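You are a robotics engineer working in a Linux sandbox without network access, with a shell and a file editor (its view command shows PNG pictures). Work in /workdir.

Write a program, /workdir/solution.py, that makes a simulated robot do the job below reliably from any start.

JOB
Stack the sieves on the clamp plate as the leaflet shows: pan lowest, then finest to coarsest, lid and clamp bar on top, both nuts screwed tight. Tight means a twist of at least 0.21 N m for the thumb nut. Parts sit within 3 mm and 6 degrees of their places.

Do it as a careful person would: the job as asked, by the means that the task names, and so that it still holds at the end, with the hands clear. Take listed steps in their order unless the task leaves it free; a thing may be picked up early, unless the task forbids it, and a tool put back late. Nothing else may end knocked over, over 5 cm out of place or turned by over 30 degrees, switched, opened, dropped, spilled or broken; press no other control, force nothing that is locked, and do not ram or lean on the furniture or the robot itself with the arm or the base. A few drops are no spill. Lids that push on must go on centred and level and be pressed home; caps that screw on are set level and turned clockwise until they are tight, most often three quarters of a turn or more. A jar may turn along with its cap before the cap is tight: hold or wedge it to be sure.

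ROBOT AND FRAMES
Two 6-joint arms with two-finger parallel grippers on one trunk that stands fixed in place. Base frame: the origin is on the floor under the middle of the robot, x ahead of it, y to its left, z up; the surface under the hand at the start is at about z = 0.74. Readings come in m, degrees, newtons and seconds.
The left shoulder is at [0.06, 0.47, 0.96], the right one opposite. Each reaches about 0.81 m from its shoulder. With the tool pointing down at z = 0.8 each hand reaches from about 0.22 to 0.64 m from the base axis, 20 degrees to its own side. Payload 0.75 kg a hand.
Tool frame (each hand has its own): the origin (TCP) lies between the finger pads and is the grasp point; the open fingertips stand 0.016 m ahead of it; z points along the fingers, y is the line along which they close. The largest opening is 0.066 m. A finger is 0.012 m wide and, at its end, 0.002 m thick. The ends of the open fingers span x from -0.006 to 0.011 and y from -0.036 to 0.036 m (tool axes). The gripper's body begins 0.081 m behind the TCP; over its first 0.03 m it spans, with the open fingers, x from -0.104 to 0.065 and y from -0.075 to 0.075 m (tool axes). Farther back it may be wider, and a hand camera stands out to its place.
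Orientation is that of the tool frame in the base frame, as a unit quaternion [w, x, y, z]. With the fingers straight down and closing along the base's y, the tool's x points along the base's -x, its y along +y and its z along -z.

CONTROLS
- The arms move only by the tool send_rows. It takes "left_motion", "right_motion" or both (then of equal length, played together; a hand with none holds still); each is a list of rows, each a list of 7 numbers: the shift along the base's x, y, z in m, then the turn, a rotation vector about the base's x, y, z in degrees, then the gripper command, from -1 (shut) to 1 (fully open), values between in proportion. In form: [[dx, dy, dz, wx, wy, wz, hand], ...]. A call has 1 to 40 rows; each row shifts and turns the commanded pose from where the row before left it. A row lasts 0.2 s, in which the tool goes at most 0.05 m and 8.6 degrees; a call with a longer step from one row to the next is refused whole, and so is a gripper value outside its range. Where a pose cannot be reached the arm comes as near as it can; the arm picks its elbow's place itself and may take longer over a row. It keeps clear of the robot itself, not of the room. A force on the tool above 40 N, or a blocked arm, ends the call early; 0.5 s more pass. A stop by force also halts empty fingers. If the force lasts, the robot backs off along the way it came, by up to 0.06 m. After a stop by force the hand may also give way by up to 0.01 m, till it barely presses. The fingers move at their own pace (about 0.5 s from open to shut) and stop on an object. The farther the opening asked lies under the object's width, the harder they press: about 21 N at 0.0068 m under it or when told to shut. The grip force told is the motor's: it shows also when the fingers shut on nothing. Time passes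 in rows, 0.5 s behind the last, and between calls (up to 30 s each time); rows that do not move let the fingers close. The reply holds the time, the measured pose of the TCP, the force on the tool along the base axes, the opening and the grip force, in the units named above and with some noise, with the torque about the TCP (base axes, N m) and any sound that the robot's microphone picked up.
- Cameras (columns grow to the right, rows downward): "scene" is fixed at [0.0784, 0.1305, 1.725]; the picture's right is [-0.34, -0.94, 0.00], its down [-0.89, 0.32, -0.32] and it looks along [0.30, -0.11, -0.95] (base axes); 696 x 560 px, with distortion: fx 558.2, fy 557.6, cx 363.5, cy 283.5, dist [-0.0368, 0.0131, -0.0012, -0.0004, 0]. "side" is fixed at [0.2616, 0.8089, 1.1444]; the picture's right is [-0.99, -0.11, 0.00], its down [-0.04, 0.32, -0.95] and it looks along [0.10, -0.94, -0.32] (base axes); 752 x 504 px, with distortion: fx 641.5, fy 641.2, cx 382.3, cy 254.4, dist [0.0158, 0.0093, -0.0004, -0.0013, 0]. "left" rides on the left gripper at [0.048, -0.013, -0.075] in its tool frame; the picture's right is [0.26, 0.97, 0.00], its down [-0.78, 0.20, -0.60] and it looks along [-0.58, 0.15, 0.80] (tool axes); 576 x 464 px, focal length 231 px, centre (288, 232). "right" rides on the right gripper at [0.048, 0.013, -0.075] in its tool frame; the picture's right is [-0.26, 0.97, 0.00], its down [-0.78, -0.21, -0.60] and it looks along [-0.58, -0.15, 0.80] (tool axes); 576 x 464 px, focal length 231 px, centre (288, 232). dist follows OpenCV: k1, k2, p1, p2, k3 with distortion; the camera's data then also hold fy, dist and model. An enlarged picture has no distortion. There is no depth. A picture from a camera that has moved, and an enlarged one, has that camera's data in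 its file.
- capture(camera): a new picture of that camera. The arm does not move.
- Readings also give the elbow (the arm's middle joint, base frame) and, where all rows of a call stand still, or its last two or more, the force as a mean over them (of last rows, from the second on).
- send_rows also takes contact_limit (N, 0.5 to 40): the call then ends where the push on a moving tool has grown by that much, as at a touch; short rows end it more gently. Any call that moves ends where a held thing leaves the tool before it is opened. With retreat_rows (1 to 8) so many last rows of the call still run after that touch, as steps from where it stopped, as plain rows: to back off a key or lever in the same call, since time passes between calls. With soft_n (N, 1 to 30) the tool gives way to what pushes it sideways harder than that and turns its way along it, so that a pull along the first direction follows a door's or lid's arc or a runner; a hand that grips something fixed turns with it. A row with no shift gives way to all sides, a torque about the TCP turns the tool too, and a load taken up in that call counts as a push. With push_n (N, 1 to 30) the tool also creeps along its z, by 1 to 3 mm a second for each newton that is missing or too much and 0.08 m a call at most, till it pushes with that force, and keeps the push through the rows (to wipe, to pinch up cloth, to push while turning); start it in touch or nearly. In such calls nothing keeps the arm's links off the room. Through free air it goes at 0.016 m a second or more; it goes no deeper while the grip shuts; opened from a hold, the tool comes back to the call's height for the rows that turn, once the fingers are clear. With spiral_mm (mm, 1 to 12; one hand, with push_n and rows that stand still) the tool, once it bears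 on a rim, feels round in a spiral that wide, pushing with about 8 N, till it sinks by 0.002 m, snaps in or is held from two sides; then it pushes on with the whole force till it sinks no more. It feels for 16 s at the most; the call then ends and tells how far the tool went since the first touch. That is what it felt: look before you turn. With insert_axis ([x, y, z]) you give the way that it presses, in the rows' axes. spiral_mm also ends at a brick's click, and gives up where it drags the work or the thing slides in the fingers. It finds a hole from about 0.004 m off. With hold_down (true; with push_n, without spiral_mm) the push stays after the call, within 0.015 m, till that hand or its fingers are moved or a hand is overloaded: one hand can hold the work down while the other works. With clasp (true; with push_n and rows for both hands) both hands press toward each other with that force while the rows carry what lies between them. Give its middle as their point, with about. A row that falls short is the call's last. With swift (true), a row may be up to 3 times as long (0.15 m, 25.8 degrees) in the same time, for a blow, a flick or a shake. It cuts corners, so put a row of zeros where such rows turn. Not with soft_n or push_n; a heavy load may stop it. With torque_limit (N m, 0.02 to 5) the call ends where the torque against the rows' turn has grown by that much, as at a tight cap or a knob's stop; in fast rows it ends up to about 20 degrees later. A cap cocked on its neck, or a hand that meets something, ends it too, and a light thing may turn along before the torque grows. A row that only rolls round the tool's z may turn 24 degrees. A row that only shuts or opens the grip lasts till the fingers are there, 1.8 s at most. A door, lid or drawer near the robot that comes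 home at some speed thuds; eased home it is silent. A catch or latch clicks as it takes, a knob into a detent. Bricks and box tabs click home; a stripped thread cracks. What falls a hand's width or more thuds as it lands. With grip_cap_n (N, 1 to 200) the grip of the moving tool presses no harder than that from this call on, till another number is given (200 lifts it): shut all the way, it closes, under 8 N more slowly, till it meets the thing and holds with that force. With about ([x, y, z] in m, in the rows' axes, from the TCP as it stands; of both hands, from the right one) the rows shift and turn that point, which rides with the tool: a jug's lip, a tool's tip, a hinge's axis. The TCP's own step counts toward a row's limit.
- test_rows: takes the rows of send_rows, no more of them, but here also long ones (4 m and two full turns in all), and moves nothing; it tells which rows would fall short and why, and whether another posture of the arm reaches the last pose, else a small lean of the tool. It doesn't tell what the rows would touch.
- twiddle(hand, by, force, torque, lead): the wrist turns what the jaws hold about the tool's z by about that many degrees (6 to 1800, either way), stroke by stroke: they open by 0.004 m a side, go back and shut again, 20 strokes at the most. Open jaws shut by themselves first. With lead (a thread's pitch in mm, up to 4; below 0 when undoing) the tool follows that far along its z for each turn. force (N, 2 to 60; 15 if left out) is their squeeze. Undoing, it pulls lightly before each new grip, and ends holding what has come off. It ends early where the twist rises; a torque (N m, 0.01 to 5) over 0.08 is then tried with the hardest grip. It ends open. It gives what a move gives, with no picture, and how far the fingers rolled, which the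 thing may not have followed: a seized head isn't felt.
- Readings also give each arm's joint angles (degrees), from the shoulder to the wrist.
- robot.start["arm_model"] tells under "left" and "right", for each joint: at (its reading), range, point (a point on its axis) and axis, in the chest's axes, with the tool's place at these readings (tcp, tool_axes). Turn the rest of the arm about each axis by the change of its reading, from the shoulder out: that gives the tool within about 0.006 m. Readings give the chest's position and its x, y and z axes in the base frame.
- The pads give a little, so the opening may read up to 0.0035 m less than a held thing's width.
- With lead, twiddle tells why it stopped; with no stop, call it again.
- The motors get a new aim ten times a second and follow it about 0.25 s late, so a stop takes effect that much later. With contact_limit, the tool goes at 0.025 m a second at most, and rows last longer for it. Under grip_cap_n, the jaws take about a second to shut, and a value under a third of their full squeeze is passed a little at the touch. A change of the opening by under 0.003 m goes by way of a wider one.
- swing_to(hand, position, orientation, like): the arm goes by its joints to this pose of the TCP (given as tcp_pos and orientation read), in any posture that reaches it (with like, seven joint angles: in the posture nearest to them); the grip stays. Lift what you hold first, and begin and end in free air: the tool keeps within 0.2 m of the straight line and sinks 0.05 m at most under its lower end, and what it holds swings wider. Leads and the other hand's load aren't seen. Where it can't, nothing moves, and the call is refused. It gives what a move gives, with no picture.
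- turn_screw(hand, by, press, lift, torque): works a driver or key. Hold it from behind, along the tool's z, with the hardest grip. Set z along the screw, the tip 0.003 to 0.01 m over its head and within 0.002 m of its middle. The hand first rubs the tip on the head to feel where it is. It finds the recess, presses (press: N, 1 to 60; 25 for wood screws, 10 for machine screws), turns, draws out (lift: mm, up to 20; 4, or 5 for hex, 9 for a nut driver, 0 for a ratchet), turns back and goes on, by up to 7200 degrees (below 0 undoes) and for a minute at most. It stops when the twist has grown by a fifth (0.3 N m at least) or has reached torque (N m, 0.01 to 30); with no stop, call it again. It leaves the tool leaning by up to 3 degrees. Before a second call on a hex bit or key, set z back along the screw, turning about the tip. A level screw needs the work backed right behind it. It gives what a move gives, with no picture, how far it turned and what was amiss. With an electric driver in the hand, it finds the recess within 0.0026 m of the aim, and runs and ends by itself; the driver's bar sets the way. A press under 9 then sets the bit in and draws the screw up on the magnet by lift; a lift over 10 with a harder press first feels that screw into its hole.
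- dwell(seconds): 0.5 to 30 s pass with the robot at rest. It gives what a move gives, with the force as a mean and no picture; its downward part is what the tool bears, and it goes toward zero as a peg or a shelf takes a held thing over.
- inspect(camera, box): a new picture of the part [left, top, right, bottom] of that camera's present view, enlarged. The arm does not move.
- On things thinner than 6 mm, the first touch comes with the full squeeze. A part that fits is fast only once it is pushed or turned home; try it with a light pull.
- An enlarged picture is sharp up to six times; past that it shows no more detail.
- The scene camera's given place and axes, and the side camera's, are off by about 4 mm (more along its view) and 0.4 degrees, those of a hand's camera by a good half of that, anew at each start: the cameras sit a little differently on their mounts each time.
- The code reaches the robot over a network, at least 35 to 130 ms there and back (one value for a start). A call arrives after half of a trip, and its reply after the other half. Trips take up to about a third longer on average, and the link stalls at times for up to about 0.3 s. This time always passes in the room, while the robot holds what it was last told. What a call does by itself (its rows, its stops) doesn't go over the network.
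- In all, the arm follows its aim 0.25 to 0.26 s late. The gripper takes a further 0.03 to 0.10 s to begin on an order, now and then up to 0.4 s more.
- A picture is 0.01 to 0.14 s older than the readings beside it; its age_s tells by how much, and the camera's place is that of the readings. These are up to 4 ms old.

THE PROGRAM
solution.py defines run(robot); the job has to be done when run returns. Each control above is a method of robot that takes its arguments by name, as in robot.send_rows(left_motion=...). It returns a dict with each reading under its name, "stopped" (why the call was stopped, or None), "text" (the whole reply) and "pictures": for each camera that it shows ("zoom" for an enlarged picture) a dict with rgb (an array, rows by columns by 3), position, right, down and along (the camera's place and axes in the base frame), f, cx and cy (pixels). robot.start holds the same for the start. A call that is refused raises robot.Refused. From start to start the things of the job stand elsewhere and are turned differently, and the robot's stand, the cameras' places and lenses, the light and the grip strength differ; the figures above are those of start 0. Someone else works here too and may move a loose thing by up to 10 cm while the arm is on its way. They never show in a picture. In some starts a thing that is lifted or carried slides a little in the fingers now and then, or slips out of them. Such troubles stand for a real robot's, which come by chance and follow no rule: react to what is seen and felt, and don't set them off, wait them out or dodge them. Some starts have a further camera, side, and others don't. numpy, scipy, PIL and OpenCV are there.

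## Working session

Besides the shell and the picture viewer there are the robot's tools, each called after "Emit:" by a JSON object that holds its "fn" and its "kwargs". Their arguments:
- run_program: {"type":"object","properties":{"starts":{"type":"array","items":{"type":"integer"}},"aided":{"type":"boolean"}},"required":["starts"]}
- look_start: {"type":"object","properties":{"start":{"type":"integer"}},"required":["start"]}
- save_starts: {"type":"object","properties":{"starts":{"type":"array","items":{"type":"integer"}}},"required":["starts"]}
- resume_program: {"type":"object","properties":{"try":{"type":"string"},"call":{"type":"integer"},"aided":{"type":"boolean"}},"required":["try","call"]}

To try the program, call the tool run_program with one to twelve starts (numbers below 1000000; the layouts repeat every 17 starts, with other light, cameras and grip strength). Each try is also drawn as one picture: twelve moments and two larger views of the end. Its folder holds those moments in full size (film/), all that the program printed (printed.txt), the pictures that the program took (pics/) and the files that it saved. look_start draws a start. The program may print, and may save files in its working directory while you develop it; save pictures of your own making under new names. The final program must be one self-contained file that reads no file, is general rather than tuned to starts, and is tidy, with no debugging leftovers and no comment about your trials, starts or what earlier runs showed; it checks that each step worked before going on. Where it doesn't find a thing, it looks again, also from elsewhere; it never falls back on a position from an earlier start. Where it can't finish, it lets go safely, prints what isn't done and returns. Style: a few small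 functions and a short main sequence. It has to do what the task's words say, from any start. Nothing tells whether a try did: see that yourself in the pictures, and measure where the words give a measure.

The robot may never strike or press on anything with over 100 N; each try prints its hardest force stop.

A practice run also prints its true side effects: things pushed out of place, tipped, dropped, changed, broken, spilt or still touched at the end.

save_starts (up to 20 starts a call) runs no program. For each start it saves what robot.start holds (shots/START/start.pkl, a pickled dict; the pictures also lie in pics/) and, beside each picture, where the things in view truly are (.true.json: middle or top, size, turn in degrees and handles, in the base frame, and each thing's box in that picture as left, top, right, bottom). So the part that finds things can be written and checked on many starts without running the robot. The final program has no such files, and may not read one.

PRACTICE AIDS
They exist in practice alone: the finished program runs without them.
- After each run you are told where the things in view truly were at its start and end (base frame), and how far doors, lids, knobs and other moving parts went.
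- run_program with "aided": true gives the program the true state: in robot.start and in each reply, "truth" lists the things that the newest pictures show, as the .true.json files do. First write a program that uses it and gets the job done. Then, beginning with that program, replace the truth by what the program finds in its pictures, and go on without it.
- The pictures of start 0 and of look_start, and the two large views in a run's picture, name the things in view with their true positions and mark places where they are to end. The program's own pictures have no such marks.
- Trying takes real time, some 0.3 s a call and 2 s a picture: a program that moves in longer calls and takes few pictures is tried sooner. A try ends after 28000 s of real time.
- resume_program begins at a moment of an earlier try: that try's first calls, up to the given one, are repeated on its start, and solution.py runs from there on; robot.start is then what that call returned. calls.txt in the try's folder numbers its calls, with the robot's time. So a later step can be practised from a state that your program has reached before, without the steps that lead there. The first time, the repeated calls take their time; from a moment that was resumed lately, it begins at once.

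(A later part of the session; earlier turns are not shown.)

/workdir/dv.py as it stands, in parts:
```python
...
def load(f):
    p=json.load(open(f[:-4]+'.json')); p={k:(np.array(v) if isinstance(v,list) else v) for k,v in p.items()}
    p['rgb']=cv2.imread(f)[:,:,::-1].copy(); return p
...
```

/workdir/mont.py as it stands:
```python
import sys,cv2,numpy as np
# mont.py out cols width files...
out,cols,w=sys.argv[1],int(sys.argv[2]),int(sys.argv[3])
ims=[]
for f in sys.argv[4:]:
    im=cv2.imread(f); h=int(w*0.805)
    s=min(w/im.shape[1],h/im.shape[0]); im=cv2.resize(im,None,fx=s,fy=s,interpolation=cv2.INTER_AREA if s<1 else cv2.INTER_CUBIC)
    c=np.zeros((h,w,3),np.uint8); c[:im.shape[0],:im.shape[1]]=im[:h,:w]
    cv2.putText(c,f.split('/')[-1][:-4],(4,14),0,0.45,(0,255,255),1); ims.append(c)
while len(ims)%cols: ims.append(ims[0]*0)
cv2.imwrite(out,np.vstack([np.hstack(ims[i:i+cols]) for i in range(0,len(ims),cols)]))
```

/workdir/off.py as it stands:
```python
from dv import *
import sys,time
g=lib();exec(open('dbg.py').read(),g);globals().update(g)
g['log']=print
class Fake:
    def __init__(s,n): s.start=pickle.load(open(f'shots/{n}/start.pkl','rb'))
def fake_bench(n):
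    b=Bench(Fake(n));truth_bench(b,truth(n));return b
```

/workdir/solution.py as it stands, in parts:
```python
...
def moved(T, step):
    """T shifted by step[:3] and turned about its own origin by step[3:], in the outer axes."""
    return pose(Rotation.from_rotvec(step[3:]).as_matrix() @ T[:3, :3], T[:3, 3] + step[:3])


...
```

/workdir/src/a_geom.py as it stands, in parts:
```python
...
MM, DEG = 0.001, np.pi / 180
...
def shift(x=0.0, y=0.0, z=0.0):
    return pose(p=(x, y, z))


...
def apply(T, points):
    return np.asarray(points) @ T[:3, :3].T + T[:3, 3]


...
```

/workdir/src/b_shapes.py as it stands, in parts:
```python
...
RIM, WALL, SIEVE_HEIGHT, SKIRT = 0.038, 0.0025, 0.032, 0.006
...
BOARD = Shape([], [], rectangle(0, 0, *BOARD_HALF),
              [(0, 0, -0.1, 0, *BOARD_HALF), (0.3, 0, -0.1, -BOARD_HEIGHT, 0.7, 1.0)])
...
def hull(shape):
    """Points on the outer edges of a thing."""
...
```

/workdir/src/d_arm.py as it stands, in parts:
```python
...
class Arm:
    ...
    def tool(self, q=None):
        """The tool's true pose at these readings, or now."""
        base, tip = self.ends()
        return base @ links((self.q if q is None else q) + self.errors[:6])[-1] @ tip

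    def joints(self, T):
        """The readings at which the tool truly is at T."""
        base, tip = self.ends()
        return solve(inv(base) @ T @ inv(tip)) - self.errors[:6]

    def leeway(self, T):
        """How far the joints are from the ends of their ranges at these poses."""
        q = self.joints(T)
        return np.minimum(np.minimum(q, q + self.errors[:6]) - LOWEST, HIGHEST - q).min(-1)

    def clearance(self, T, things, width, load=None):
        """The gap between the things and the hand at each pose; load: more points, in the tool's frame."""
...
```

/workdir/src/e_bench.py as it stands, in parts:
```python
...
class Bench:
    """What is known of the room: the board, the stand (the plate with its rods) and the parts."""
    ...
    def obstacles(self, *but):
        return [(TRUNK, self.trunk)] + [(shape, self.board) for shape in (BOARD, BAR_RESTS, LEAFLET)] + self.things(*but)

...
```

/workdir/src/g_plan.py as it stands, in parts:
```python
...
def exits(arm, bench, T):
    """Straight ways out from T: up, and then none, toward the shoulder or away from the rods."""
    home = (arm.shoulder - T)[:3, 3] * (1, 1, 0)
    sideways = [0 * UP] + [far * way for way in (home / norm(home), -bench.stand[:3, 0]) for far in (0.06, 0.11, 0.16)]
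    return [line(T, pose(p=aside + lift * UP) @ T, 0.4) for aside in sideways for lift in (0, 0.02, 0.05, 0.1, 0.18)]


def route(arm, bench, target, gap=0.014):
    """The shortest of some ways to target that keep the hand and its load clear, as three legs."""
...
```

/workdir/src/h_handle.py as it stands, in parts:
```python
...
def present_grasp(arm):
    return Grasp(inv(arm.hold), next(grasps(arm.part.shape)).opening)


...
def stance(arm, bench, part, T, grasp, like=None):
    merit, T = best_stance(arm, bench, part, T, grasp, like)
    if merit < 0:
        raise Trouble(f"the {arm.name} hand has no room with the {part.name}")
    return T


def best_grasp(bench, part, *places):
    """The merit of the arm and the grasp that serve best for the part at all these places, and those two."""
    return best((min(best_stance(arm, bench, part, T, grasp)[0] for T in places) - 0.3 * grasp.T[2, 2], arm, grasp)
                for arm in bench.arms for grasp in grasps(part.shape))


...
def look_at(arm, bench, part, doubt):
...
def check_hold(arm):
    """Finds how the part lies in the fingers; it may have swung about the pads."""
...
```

```bash
cd /workdir && awk '/putting on the coarse sieve/,0' runs/033_start29/log.txt | cut -c1-150 | head -30; ls runs/033_start29/pics | grep scene.png; ls runs/033_start21/pics | grep scene.png; tail -22 runs/033_start29/trace.txt | cut -c1-100
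```

```text
39 ##### state179.pkl putting on the coarse sieve t= None 16:31:18
39 == coarse sieve 2.28 right 15
40 d060 locate 0.75 [0.3 -0.6 0.9 -0.2 -0.7 0.0]
40 band 228 [0.   0.   0.   0.84 0.  ] 22.078949
40 d061 locate 0.74 [-0.5 0.7 0.6 0.5 0.5 0.0]
41 at grasp [-1.1 0.7 -0.9 -0.2 0.0 -0.0]
41 shut [-0.6 0.4 -0.5 -0.0 -0.1 -0.0] 0.0013 32.9
41 d062 locate 0.73 [-0.6 0.6 -0.7 0.3 -1.0 -0.0]
42 TROUBLE the right arm finds no free way attempt>put_on>place>seat>travel>go>route>route
42 down 8 [1.2 -0.3 8.7]
42 down 5 [1.1 -0.5 5.7]
42 down 2 [1.2 -0.7 2.9]
42 down -1 [0.6 -0.7 1.1]
42 down -4 [1.6 -0.5 1.3]
44 d063 locate 0.38 [-1.7 3.9 -10.0 -0.8 0.2 -1.4]
45 d064 locate 0.28 [5.9 -4.3 5.1 0.4 -0.3 -3.7]
46 d065 locate 0.19 [-2.0 7.6 2.4 0.1 0.3 0.3]
47 d066 locate 0.26 [9.7 2.1 0.6 -0.3 -0.6 -3.9]
47 d067 locate 0.16 [3.4 -1.3 1.1 0.1 0.3 -1.5]
47 TROUBLE the scene camera doesn't show the clamp plate attempt>survey>find_stand
49 d068 locate 0.39 [-0.6 4.6 -13.3 -0.6 -0.1 -1.4]
50 d069 locate 0.29 [6.3 -4.1 4.4 -0.3 -0.5 -3.9]
51 d070 locate 0.19 [-1.4 8.2 0.7 -0.0 -0.1 0.2]
51 d071 locate 0.26 [10.1 0.4 -0.3 -0.3 -0.6 -3.9]
52 d072 locate 0.16 [-0.7 -1.0 0.6 0.0 0.1 -1.7]
52 TROUBLE the scene camera doesn't show the clamp plate attempt>survey>find_stand
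54 d073 locate 0.39 [-0.7 4.5 -13.1 -0.6 -0.1 -1.4]
55 d074 locate 0.29 [6.4 -6.5 4.2 0.0 -0.6 -3.7]
56 d075 locate 0.19 [-1.6 7.9 1.3 0.0 -0.2 0.1]
56 d076 locate 0.26 [9.7 2.1 0.6 -0.3 -0.6 -3.9]
000_scene.png
004_scene.png
006_scene.png
250_scene.png
256_scene.png
262_scene.png
268_scene.png
274_scene.png
280_scene.png
000_scene.png
004_scene.png
006_scene.png
383_scene.png
385_scene.png
428_scene.png
430_scene.png
625_scene.png
631_scene.png
637_scene.png
643_scene.png
649_scene.png
655_scene.png
r 21.36 53.74 57.76 -1.94 55.06 5.31 | -0.05 -0.18 -0.08 -0.00 -0.00 0.00 | -0.11 0.17 -0.50 0.08 0.
r 21.34 53.84 57.55 -1.86 55.29 5.22 | 0.09 -0.07 0.29 -0.00 -0.00 0.00 | -0.11 -0.01 0.75 -0.19 -0.
r 21.39 53.60 58.07 -2.05 54.72 5.33 | 0.16 -0.23 -0.23 -0.00 0.00 0.00 | -0.11 -0.28 0.30 -0.05 -0.
r 21.41 53.51 58.29 -2.10 54.46 5.27 | 0.13 0.19 -0.09 -0.00 -0.00 0.00 | 0.14 -0.17 0.09 -0.08 0.46
r 21.43 53.69 57.89 -2.18 54.92 5.56 | -0.12 0.35 -0.49 -0.00 0.00 0.00 | 0.09 -0.17 -0.10 0.10 0.15
r 21.40 53.76 57.74 -2.08 55.07 5.36 | -0.12 0.24 -0.05 -0.00 -0.00 0.00 | 0.14 -0.05 -0.12 -0.19 0.
r 21.45 53.76 57.74 -2.27 55.08 5.81 | -0.08 0.05 0.11 -0.00 -0.00 -0.00 | 0.06 0.12 -0.57 0.23 0.48
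r 21.39 53.96 57.30 -2.04 55.56 5.56 | -0.13 0.08 0.14 -0.00 -0.00 0.00 | 0.11 0.01 0.12 -0.04 0.03 
r 21.35 51.72 56.42 -1.80 58.74 5.20 | -0.07 -2.19 -1.07 0.16 3.32 -0.24 | -0.04 -0.00 0.55 0.11 -0.
r 21.32 46.10 48.16 -1.55 72.65 4.53 | 0.03 -5.57 -8.92 0.20 14.49 -0.44 | -0.14 1.37 -1.88 0.08 0.4
r 19.95 38.35 61.77 9.20 70.84 -44.46 | -1.23 -9.12 15.49 10.66 -2.31 -48.88 | -0.02 0.27 -0.92 0.30
r 19.92 45.13 69.24 10.47 56.80 -47.22 | -0.01 6.51 8.39 0.97 -15.11 -3.13 | 0.00 -1.04 1.29 0.07 -0
r 19.92 46.44 69.65 10.70 55.11 -47.61 | -0.01 2.35 -0.88 0.15 -1.50 -0.23 | 0.02 -0.36 0.21 0.09 0.
r 19.87 47.03 69.30 10.79 55.24 -48.12 | -0.07 0.95 -0.56 -0.00 0.00 0.00 | -0.11 0.05 -0.23 0.11 0.
r 19.82 47.47 69.02 10.90 55.31 -48.37 | 0.06 0.39 -0.05 0.00 -0.00 -0.00 | 0.00 0.10 -0.34 -0.27 0.
r 19.91 47.98 68.59 10.63 55.49 -47.99 | 0.08 0.41 -0.09 -0.00 0.00 0.00 | -0.09 0.00 -0.19 -0.06 0.
r 19.92 48.44 68.27 10.57 55.59 -48.07 | 0.10 0.45 -0.13 0.00 -0.00 -0.00 | -0.02 -0.32 0.22 -0.17 -
r 19.99 48.82 68.13 10.39 55.42 -47.77 | 0.09 0.70 -0.36 -0.00 -0.00 -0.00 | -0.07 -0.61 0.17 -0.09 
r 19.91 45.76 67.65 9.97 58.33 -47.24 | 0.01 -2.44 -0.69 -0.38 3.09 0.68 | -0.02 0.33 -0.75 0.16 0.3
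r 19.43 26.85 81.16 9.71 63.65 -46.93 | -0.45 -19.25 14.26 -0.41 4.98 0.51 | -0.17 0.32 -0.90 0.06 0
r -16.95 -26.27 118.43 -0.24 89.43 -18.92 | -36.22 -53.43 38.16 -10.01 25.40 28.13 | 0.02 -1.31 -0.8
r -16.95 -26.27 118.43 -0.24 89.43 -18.92 | -0.02 1.31 0.86 -0.56 -0.69 -0.04 | -0.04 -0.01 -0.25 0.
```

```bash
cd /workdir && python3 mont.py v/m1.jpg 2 700 runs/033_start29/d063.jpg runs/033_start29/pics/250_scene.png runs/033_start29/d064.jpg runs/033_start21/pics/625_scene.png
```

```text
(no output)
```

View /workdir/v/m1.jpg

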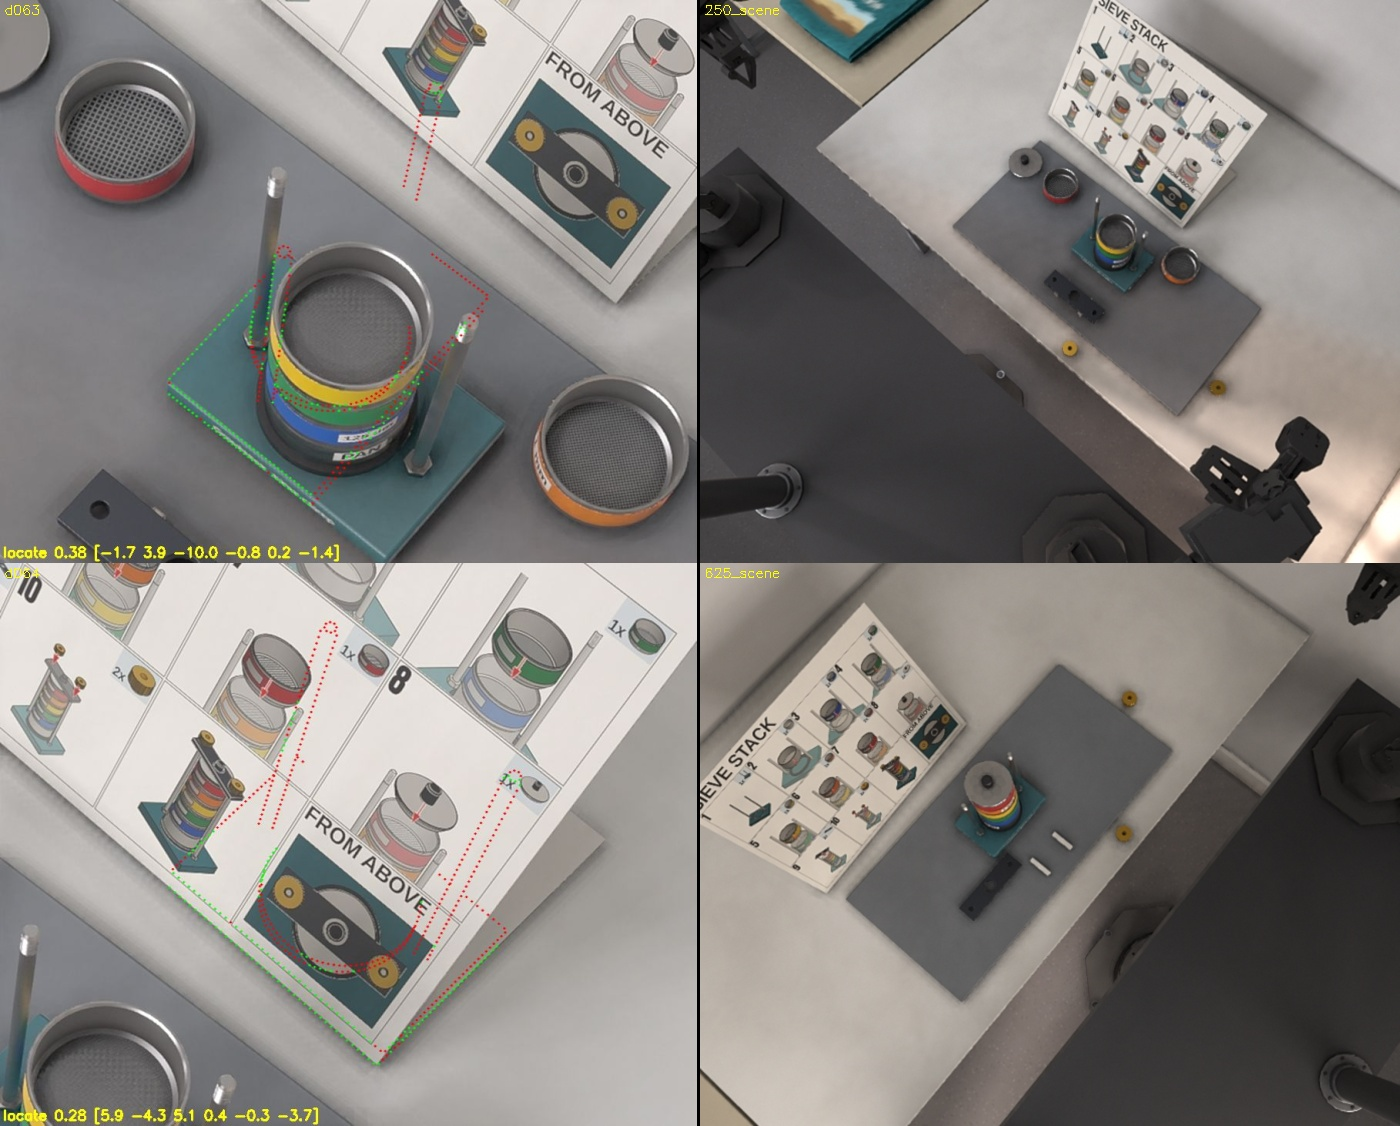

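```bash
cd /workdir && cat >> off.py <<'E'
def state_bench(f,n=0):
    b=Bench(Fake(n));d=pickle.load(open(f,'rb'))
    for k in ('stand','board','camera_error','trunk'): setattr(b,k,d[k])
    for p,(T,x) in zip(b.parts,d['parts']): p.T,p.placed=T,x
    for a,x in zip(b.arms,d['arms']): a.__dict__.update(x)
    return b
E
cat > b2.py <<'E'
from off import *
b=state_bench('runs/033_start29/state179.pkl');p=b.parts[4];goal=b.stand@p.seat
m,a,gr=best_grasp(b,p,p.T,goal);T=stance(a,b,p,p.T,gr)
a.part,a.hold=p,inv(T)@p.T;a.opening=0;a.width=.0013;a.q=np.array([21.32,46.10+1.37,48.16-1.88,-1.55,72.65,4.53])*DEG
S=shift(z=.022)@stance(a,b,p,goal,present_grasp(a))
things,cl=b.obstacles(p),(BOARD,shift(z=SIEVE_HEIGHT)@b.board);load=apply(a.hold,hull(p.shape))
print(a.errors[:6]/DEG,p.T[:3,3])
for X in (a.tool(),S):
  print(a.joints(X)/DEG,a.leeway(X)/DEG,a.clearance(X,things,.002,load)/MM)
  for w in exits(a,b,X): print(((w[-1]-X)[:3,3]/MM).round(),'lee %.1f cl %.1f end %.1f'%(a.leeway(w).min()/DEG,a.clearance(w,things,.002,load).min()/MM,a.clearance(w[-1],things+[cl],.002,load)/MM),end=' | ')
  print()
E
python3 b2.py | cut -c1-2500
```

```text
[ 0.12 -0.06 -0.14 -0.03 -1.33  2.11] [ 0.63 -0.28  0.75]
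[21.32 47.47 46.28 -1.55 72.65  4.53] 16.135691413728747 31.344208314657763
[0. 0. 0.] lee 16.1 cl 31.3 end 31.3 | [ 0.  0. 20.] lee 12.7 cl 32.3 end 37.7 | [ 0.  0. 50.] lee 5.7 cl 32.4 end 59.9 | [  0.   0. 100.] lee -18.8 cl 32.5 end 71.3 | [  0.   0. 180.] lee -18.8 cl 32.6 end 82.3 | [-56. -22.   0.] lee 20.5 cl 25.7 end 32.9 | [-56. -22.  20.] lee 20.1 cl 32.7 end 50.4 | [-56. -22.  50.] lee 18.9 cl 35.7 end 60.8 | [-56. -22. 100.] lee 17.5 cl 35.9 end 79.3 | [-56. -22. 180.] lee 3.5 cl 34.7 end 124.9 | [-102.  -41.    0.] lee 20.7 cl 25.6 end 54.1 | [-102.  -41.   20.] lee 20.5 cl 30.3 end 65.5 | [-102.  -41.   50.] lee 19.7 cl 33.8 end 74.5 | [-102.  -41.  100.] lee 18.8 cl 36.1 end 88.8 | [-102.  -41.  180.] lee 17.5 cl 35.9 end 131.2 | [-149.  -59.    0.] lee 20.7 cl 25.7 end 88.5 | [-149.  -59.   20.] lee 20.4 cl 29.0 end 99.2 | [-149.  -59.   50.] lee 20.2 cl 32.4 end 106.8 | [-149.  -59.  100.] lee 19.4 cl 34.7 end 114.7 | [-149.  -59.  180.] lee 18.3 cl 36.8 end 149.9 | [-60.  -0.   0.] lee 20.2 cl 22.4 end 22.4 | [-60.  -0.  20.] lee 19.8 cl 30.5 end 30.5 | [-60.  -0.  50.] lee 18.7 cl 35.4 end 40.9 | [-60.  -0. 100.] lee 17.3 cl 36.2 end 58.6 | [-60.  -0. 180.] lee -0.6 cl 34.9 end 112.8 | [-110.   -1.    0.] lee 20.4 cl 20.8 end 26.7 | [-110.   -1.   20.] lee 20.2 cl 25.5 end 32.6 | [-110.   -1.   50.] lee 19.4 cl 32.2 end 40.0 | [-110.   -1.  100.] lee 18.5 cl 35.7 end 51.1 | [-110.   -1.  180.] lee 17.4 cl 36.2 end 109.2 | [-160.   -1.    0.] lee 20.4 cl 20.7 end 57.4 | [-160.   -1.   20.] lee 20.1 cl 23.4 end 65.3 | [-160.   -1.   50.] lee 19.9 cl 28.4 end 65.3 | [-160.   -1.  100.] lee 19.2 cl 34.3 end 67.8 | [-160.   -1.  180.] lee 18.1 cl 36.5 end 118.0 | 
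[37.88 38.5  58.13 -0.97 70.17  0.85] 27.503160772067577 12.476574817118108
[0. 0. 0.] lee 27.5 cl 12.5 end 12.5 | [ 0.  0. 20.] lee 24.9 cl 12.5 end 12.5 | [ 0.  0. 50.] lee 19.2 cl 12.5 end 12.5 | [  0.   0. 100.] lee 4.4 cl 12.5 end 43.8 | [  0.   0. 180.] lee -18.8 cl 12.5 end 122.6 | [-47. -37.   0.] lee 29.4 cl 1.8 end 8.7 | [-47. -37.  20.] lee 29.4 cl 1.8 end 8.7 | [-47. -37.  50.] lee 29.2 cl 1.5 end 8.7 | [-47. -37. 100.] lee 28.7 cl 0.9 end 42.9 | [-47. -37. 180.] lee 12.2 cl 3.5 end 122.3 | [-86. -69.   0.] lee 29.5 cl 1.1 end 38.3 | [-86. -69.  20.] lee 29.5 cl 1.1 end 46.4 | [-86. -69.  50.] lee 29.3 cl 0.9 end 46.4 | [-86. -69. 100.] lee 29.1 cl 1.0 end 62.6 | [-86. -69. 180.] lee 28.7 cl 0.8 end 130.5 | [-125. -100.    0.] lee 29.4 cl 1.5 end 86.4 | [-125. -100.   20.] lee 29.4 cl 1.5 end 91.8 | [-125. -100.   50.] lee 29.5 cl 1.5 end 91.8 | [-125. -100.  100.] lee 29.3 cl 0.8 end 101.0 | [-125. -100.  180.] lee 29.0 cl 1.3 end 152.7 | [-60.  -0.   0.] lee 29.0 cl 13.6 end 15.7 | [-60.  -0.  20.] lee 29.1 cl 13.6 end 35.7 | [-60.  -0.  50.] lee 28.8 cl 13.1 end 39.3 | [-60.  -0. 100.] lee 28.5 cl 12.6 end 57.5 | [-60.  -0. 180.] lee 2.8 cl 12.5 end 128.2 | [-110.   -1.    0.] lee 29.0 cl 13.7 end 37.9 | [-110.   -1.   20.] lee 29.1 cl 13.7 end 49.7 | [-110.   -1.   50.] lee 29.0 cl 13.3 end 74.3 | [-110.   -1.  100.] lee 28.8 cl 13.0 end 91.5 | [-110.   -1.  180.] lee 22.9 cl 12.7 end 146.6 | [-160.   -1.    0.] lee 29.1 cl 13.7 end 85.9 | [-160.   -1.   20.] lee 29.0 cl 13.6 end 91.7 | [-160.   -1.   50.] lee 29.1 cl 13.6 end 107.0 | [-160.   -1.  100.] lee 28.9 cl 13.3 end 134.0 | [-160.   -1.  180.] lee 28.7 cl 12.9 end 176.3 | 
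```

```bash
cd /workdir && cat > b2.py <<'E'
from off import *
b=state_bench('runs/033_start29/state179.pkl');p=b.parts[4];goal=b.stand@p.seat
m,a,gr=best_grasp(b,p,p.T,goal);T=stance(a,b,p,p.T,gr)
a.part,a.hold=p,inv(T)@moved(p.T,np.r_[0,.0002,-.0002,.5*DEG,-1*DEG,0]);a.opening=0;a.width=.0013;a.q=np.array([21.32,46.10+1.37,48.16-1.88,-1.55,72.65,4.53])*DEG
S=shift(z=.022)@stance(a,b,p,goal,present_grasp(a))
things,cl=b.obstacles(p),(BOARD,shift(z=SIEVE_HEIGHT)@b.board);load=apply(a.hold,hull(p.shape))
print(b.stand[:3,3],b.board[:3,3],a.joints(S)/DEG)
try: print([len(x) for x in route(a,b,S)])
except Trouble as e: print(e)
for i in (0,2,7,12,13,14,18,19):
  o=exits(a,b,a.tool())[i];r=[]
  for j in (3,21,22,23,26,27,28,29,31,32,33,34):
    k=exits(a,b,S)[j];arc=a.tool(np.linspace(a.joints(o[-1]),a.joints(k[-1]),30));r.append(a.clearance(arc,things+[cl],.002,load).min()/MM)
  print(i,np.round(r))
E
python3 b2.py | cut -c1-2500; diff <(sed -n '/^def exits/,/^def go/p' runs/033_start29/solution.py) <(sed -n '/^def exits/,/^def go/p' src/g_plan.py)
```

```text
[ 0.53 -0.14  0.77] [ 0.5  -0.14  0.75] [37.93 39.61 55.95 -1.15 72.34  0.89]
[5, 7, 6]
0 [ 2. -2. -2.  2. -6. -2.  1.  1. -8. -1. -1. -2.]
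2 [13. -1. -2.  4. -2. -3.  1. 22. -1. -2. -0. 18.]
7 [ 8. -5. -1.  0. -4. -4. -3. 18. -0. -0. -1. 15.]
12 [ 8. -2. -1.  4. 14. 14. 14. 29. 29. 29. 28. 31.]
13 [35. -2. -0. 31. 14. 15. 33. 58. 28. 30. 40. 58.]
14 [ 44.  -3.  14.  52.  20.  35.  65. 110.  39.  53.  78. 111.]
18 [42.  5.  6. 37. 36. 36. 48. 74. 57. 58. 64. 79.]
19 [ 44.   5.  17.  54.  35.  46.  72. 119.  59.  69.  90. 123.]
```

```bash
cd /workdir && cat > b2.py <<'E'
from off import *
b=state_bench('runs/033_start29/state179.pkl');p=b.parts[4];goal=b.stand@p.seat
m,a,gr=best_grasp(b,p,p.T,goal);T=stance(a,b,p,p.T,gr)
rng=np.random.default_rng(0)
for k in range(12):
  a.part,a.hold=p,inv(T)@moved(p.T,rng.normal(size=6)*np.repeat((MM,DEG),3));a.opening=0;a.width=.0013;a.q=np.array([21.32,46.10+1.37,48.16-1.88,-1.55,72.65,4.53])*DEG
  S=shift(z=.022)@stance(a,b,p,goal,present_grasp(a))
  things,cl=b.obstacles(p),(BOARD,shift(z=SIEVE_HEIGHT)@b.board);load=apply(a.hold,hull(p.shape))
  print(a.joints(S)/DEG,a.clearance(S,things,.002,load)/MM,end=' ')
  try: print([len(x) for x in route(a,b,S)])
  except Trouble as e: print(e)
E
python3 b2.py | cut -c1-2500; grep -n "TEXT" runs/033_start29/log.txt | head -5; sed -n 178,200p runs/033_start29/calls.txt | tr '\n' ';'
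```

```text
[37.9  39.1  57.08 -1.   71.16  1.23] 12.476574817118108 [5, 9, 5]
[37.22 38.28 58.17  0.64 70.55  0.02] 12.4765748171181 [5, 8, 5]
[37.42 39.29 56.31  0.13 71.49 -0.08] 12.476574817118115 [5, 9, 5]
[38.29 39.47 56.36 -2.29 72.05  1.73] 12.476574817118115 [5, 9, 5]
[37.48 38.42 57.97  0.13 70.56  0.53] 12.476574817118108 [5, 8, 5]
[38.15 38.79 57.66 -1.74 70.32  1.58] 12.476574817118108 [5, 8, 5]
[38.03 39.72 55.98 -1.23 72.65 -2.59] 13.313433043649258 [5, 10, 5]
[37.54 36.23 62.48 -0.07 66.56 -2.75] 13.313433043649258 [3, 6, 5]
[37.36 37.7  59.54  0.19 69.19  0.85] 12.476574817118115 [3, 6, 5]
[37.87 40.07 55.23 -1.1  72.83  0.13] 12.476574817118108 [5, 7, 6]
[37.8  38.24 58.95 -0.5  69.14  0.45] 12.476574817118115 [3, 6, 5]
[36.95 37.41 60.07  1.28 68.61  0.3 ] 12.476574817118108 [5, 7, 5]
178 307.1 s send_rows;179 307.1 s capture;180 311.2 s send_rows;181 314.7 s send_rows;182 316.3 s send_rows;183 316.4 s capture;184 318.6 s send_rows;185 318.6 s capture;186 320.3 s send_rows;187 321.8 s send_rows;188 323.0 s send_rows;189 324.1 s send_rows;190 325.3 s send_rows;191 326.4 s send_rows;192 327.6 s send_rows;193 328.8 s send_rows;194 329.9 s send_rows;195 331.1 s send_rows;196 332.2 s send_rows;197 333.4 s send_rows;198 334.5 s send_rows;199 336.1 s send_rows;200 336.2 s capture;
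```

```bash
cd /workdir && cat > b2.py <<'E'
from off import *
b=state_bench('runs/033_start29/state179.pkl');p=b.parts[4];goal=b.stand@p.seat
m,a,gr=best_grasp(b,p,p.T,goal);T=stance(a,b,p,p.T,gr);print(m,a.name,a.joints(T)/DEG)
import glob
fs=sorted(glob.glob('runs/033_start29/pics/*_right.png'));print(fs[-4:])
class R:
    def capture(s,camera): return dict(pictures={camera:load(s.f)})
a.robot=R();a.width=.016
for f,d in ((fs[-3],6),(fs[-2],3)):
    a.robot.f=f;look_at(a,b,p,(d,d))
a.q=np.array([21.39+.11,53.96,57.3+.12,-2.04,55.56,5.56])*DEG
a.part,a.hold=p,inv(a.tool())@p.T;a.opening=0;a.width=.0013;a.robot.f=fs[-1];check_hold(a)
S=shift(z=.022)@stance(a,b,p,goal,present_grasp(a))
things,cl=b.obstacles(p),(BOARD,shift(z=SIEVE_HEIGHT)@b.board);load=apply(a.hold,hull(p.shape))
print(a.joints(S)/DEG,a.clearance(S,things,.002,load)/MM,end=' ')
try: print([len(x) for x in route(a,b,S)])
except Trouble as e: print(e)
print([(q.name,q.T[:3,3].round(3)) for q in b.parts])
E
cd v; PYTHONPATH=.. python3 -c "pass"; cd ..; python3 b2.py | cut -c1-1500; rm -f d0*.jpg
```

```text
2.2787464551226173 right [21.38 54.5  56.46 -2.02 56.28  5.38]
['runs/033_start29/pics/211_right.png', 'runs/033_start29/pics/216_right.png', 'runs/033_start29/pics/218_right.png', 'runs/033_start29/pics/234_right.png']
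d001 locate 0.75 [0.3 -0.6 0.9 -0.2 -0.7 0.0]
d002 locate 0.74 [-0.5 0.7 0.6 0.5 0.5 0.0]
d003 locate 0.72 [-1.0 0.9 -0.9 0.2 -0.9 -0.0]
[37.86 39.45 56.24 -0.95 72.05  0.82] 12.4765748171181 the right arm finds no free way
[('pan', array([ 0.53, -0.14,  0.77])), ('finest sieve', array([ 0.53, -0.14,  0.8 ])), ('fine sieve', array([ 0.53, -0.14,  0.82])), ('medium sieve', array([ 0.53, -0.14,  0.85])), ('coarse sieve', array([ 0.63, -0.28,  0.75])), ('coarsest sieve', array([0.58, 0.05, 0.75])), ('lid', array([0.58, 0.15, 0.75])), ('clamp bar', array([ 0.41, -0.14,  0.74])), ('left nut', array([ 0.32, -0.2 ,  0.75])), ('right nut', array([ 0.45, -0.47,  0.75]))]
```

```bash
cd /workdir && cat >> b2.py <<'E'
for X in (a.tool(),S):
  print(a.joints(X)/DEG,a.leeway(X)/DEG,a.clearance(X,things,.002,load)/MM)
  for w in exits(a,b,X)[::4]: print(((w[-1]-X)[:3,3]/MM).round(),'lee %.1f cl %.1f end %.1f'%(a.leeway(w).min()/DEG,a.clearance(w,things,.002,load).min()/MM,a.clearance(w[-1],things+[cl],.002,load)/MM),end=' | ')
  print()
print(a.hold,b.parts[7].T)
E
python3 b2.py | tail -n +8| cut -c1-1500; rm -f d0*.jpg; grep -B12 spotted runs/033_start29/log.txt | head -14 | cut -c1-500
```

```text
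[21.29 51.67 57.09 -1.75 58.16  4.96] 14.326968802814596 2.068965842017406
[0. 0. 0.] lee 14.3 cl 2.1 end -8.9 | [  0.   0. 180.] lee -2.8 cl 2.1 end 77.1 | [-56. -22. 100.] lee 15.9 cl -5.9 end 36.6 | [-102.  -41.   50.] lee 16.2 cl -6.0 end 39.8 | [-149.  -59.   20.] lee 16.2 cl -5.6 end 11.1 | [-60.  -0.   0.] lee 16.0 cl -19.3 end -16.3 | [-60.  -0. 180.] lee 15.5 cl -8.6 end 55.1 | [-110.   -1.  100.] lee 16.1 cl -18.7 end 31.4 | [-160.   -1.   50.] lee 16.2 cl -19.9 end 23.2 | 
[37.86 39.45 56.24 -0.95 72.05  0.82] 26.095796744398648 12.4765748171181
[0. 0. 0.] lee 26.1 cl 12.5 end 12.5 | [  0.   0. 180.] lee -18.8 cl 12.5 end 122.6 | [-47. -37. 100.] lee 27.0 cl 0.9 end 42.9 | [-86. -69.  50.] lee 28.4 cl 0.9 end 46.4 | [-125. -100.   20.] lee 28.5 cl 1.6 end 91.8 | [-60.  -0.   0.] lee 28.1 cl 13.6 end 15.7 | [-60.  -0. 180.] lee -1.2 cl 12.5 end 128.2 | [-110.   -1.  100.] lee 27.4 cl 13.0 end 91.5 | [-160.   -1.   50.] lee 28.2 cl 13.6 end 107.0 | 
[[-0.94 -0.25 -0.24  0.01]
 [-0.26  0.97 -0.   -0.04]
 [ 0.23  0.06 -0.97  0.04]
 [ 0.    0.    0.    1.  ]] [[ 0.98 -0.03 -0.21  0.41]
 [ 0.01  1.   -0.09 -0.14]
 [ 0.21  0.09  0.97  0.74]
 [ 0.    0.    0.    1.  ]]
9 d010 locate 0.28 [-0.3 0.9 -0.4 3.7 1.3 -0.0]
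9 d011 locate 0.27 [-0.5 0.7 -0.2 3.4 1.6 -0.0]
9 d012 locate 0.82 [0.5 0.4 -0.7 0.2 -0.1 -0.0]
10 d013 locate 0.77 [2.6 2.3 -5.6 5.3 -12.3 0.9]
11 d014 locate 0.76 [-0.9 0.5 -3.8 -1.4 2.2 -0.0]
11 d015 locate 0.76 [-2.1 3.0 -3.1 6.6 6.4 1.9]
11 d016 locate 0.60 [-2.4 3.3 -1.8 7.8 6.0 4.9]
11 d017 locate 0.49 [-4.5 2.1 -1.7 4.1 15.2 4.4]
12 d018 locate 0.60 [0.6 -0.4 -2.9 0.5 2.7 0.0]
12 d019 locate 0.58 [0.1 -4.4 -2.4 -13.9 3.0 0.9]
12 d020 locate 0.45 [-0.1 -5.8 -1.4 -20.8 1.2 0.7]
12 d021 locate 0.26 [1.3 -4.7 -0.7 -2.4 -3.9 -4.1]
12 spotted [('pan', [0.342, 0.002, 0.747]), ('finest sieve', [0.541, -0.416, 0.748]), ('fine sieve', [0.343, -0.367, 0.746]), ('medium sieve', [0.404, 0.14, 0.749]), ('coarse sieve', [0.629, -0.282, 0.749]), ('coarsest sieve', [0.58, 0.049, 0.749]), ('lid', [0.576, 0.153, 0.749]), ('clamp bar', [0.413, -0.136, 0.744]), ('left nut', [0.32, -0.204, 0.746]), ('right nut', [0.452, -0.474, 0.747])]
```

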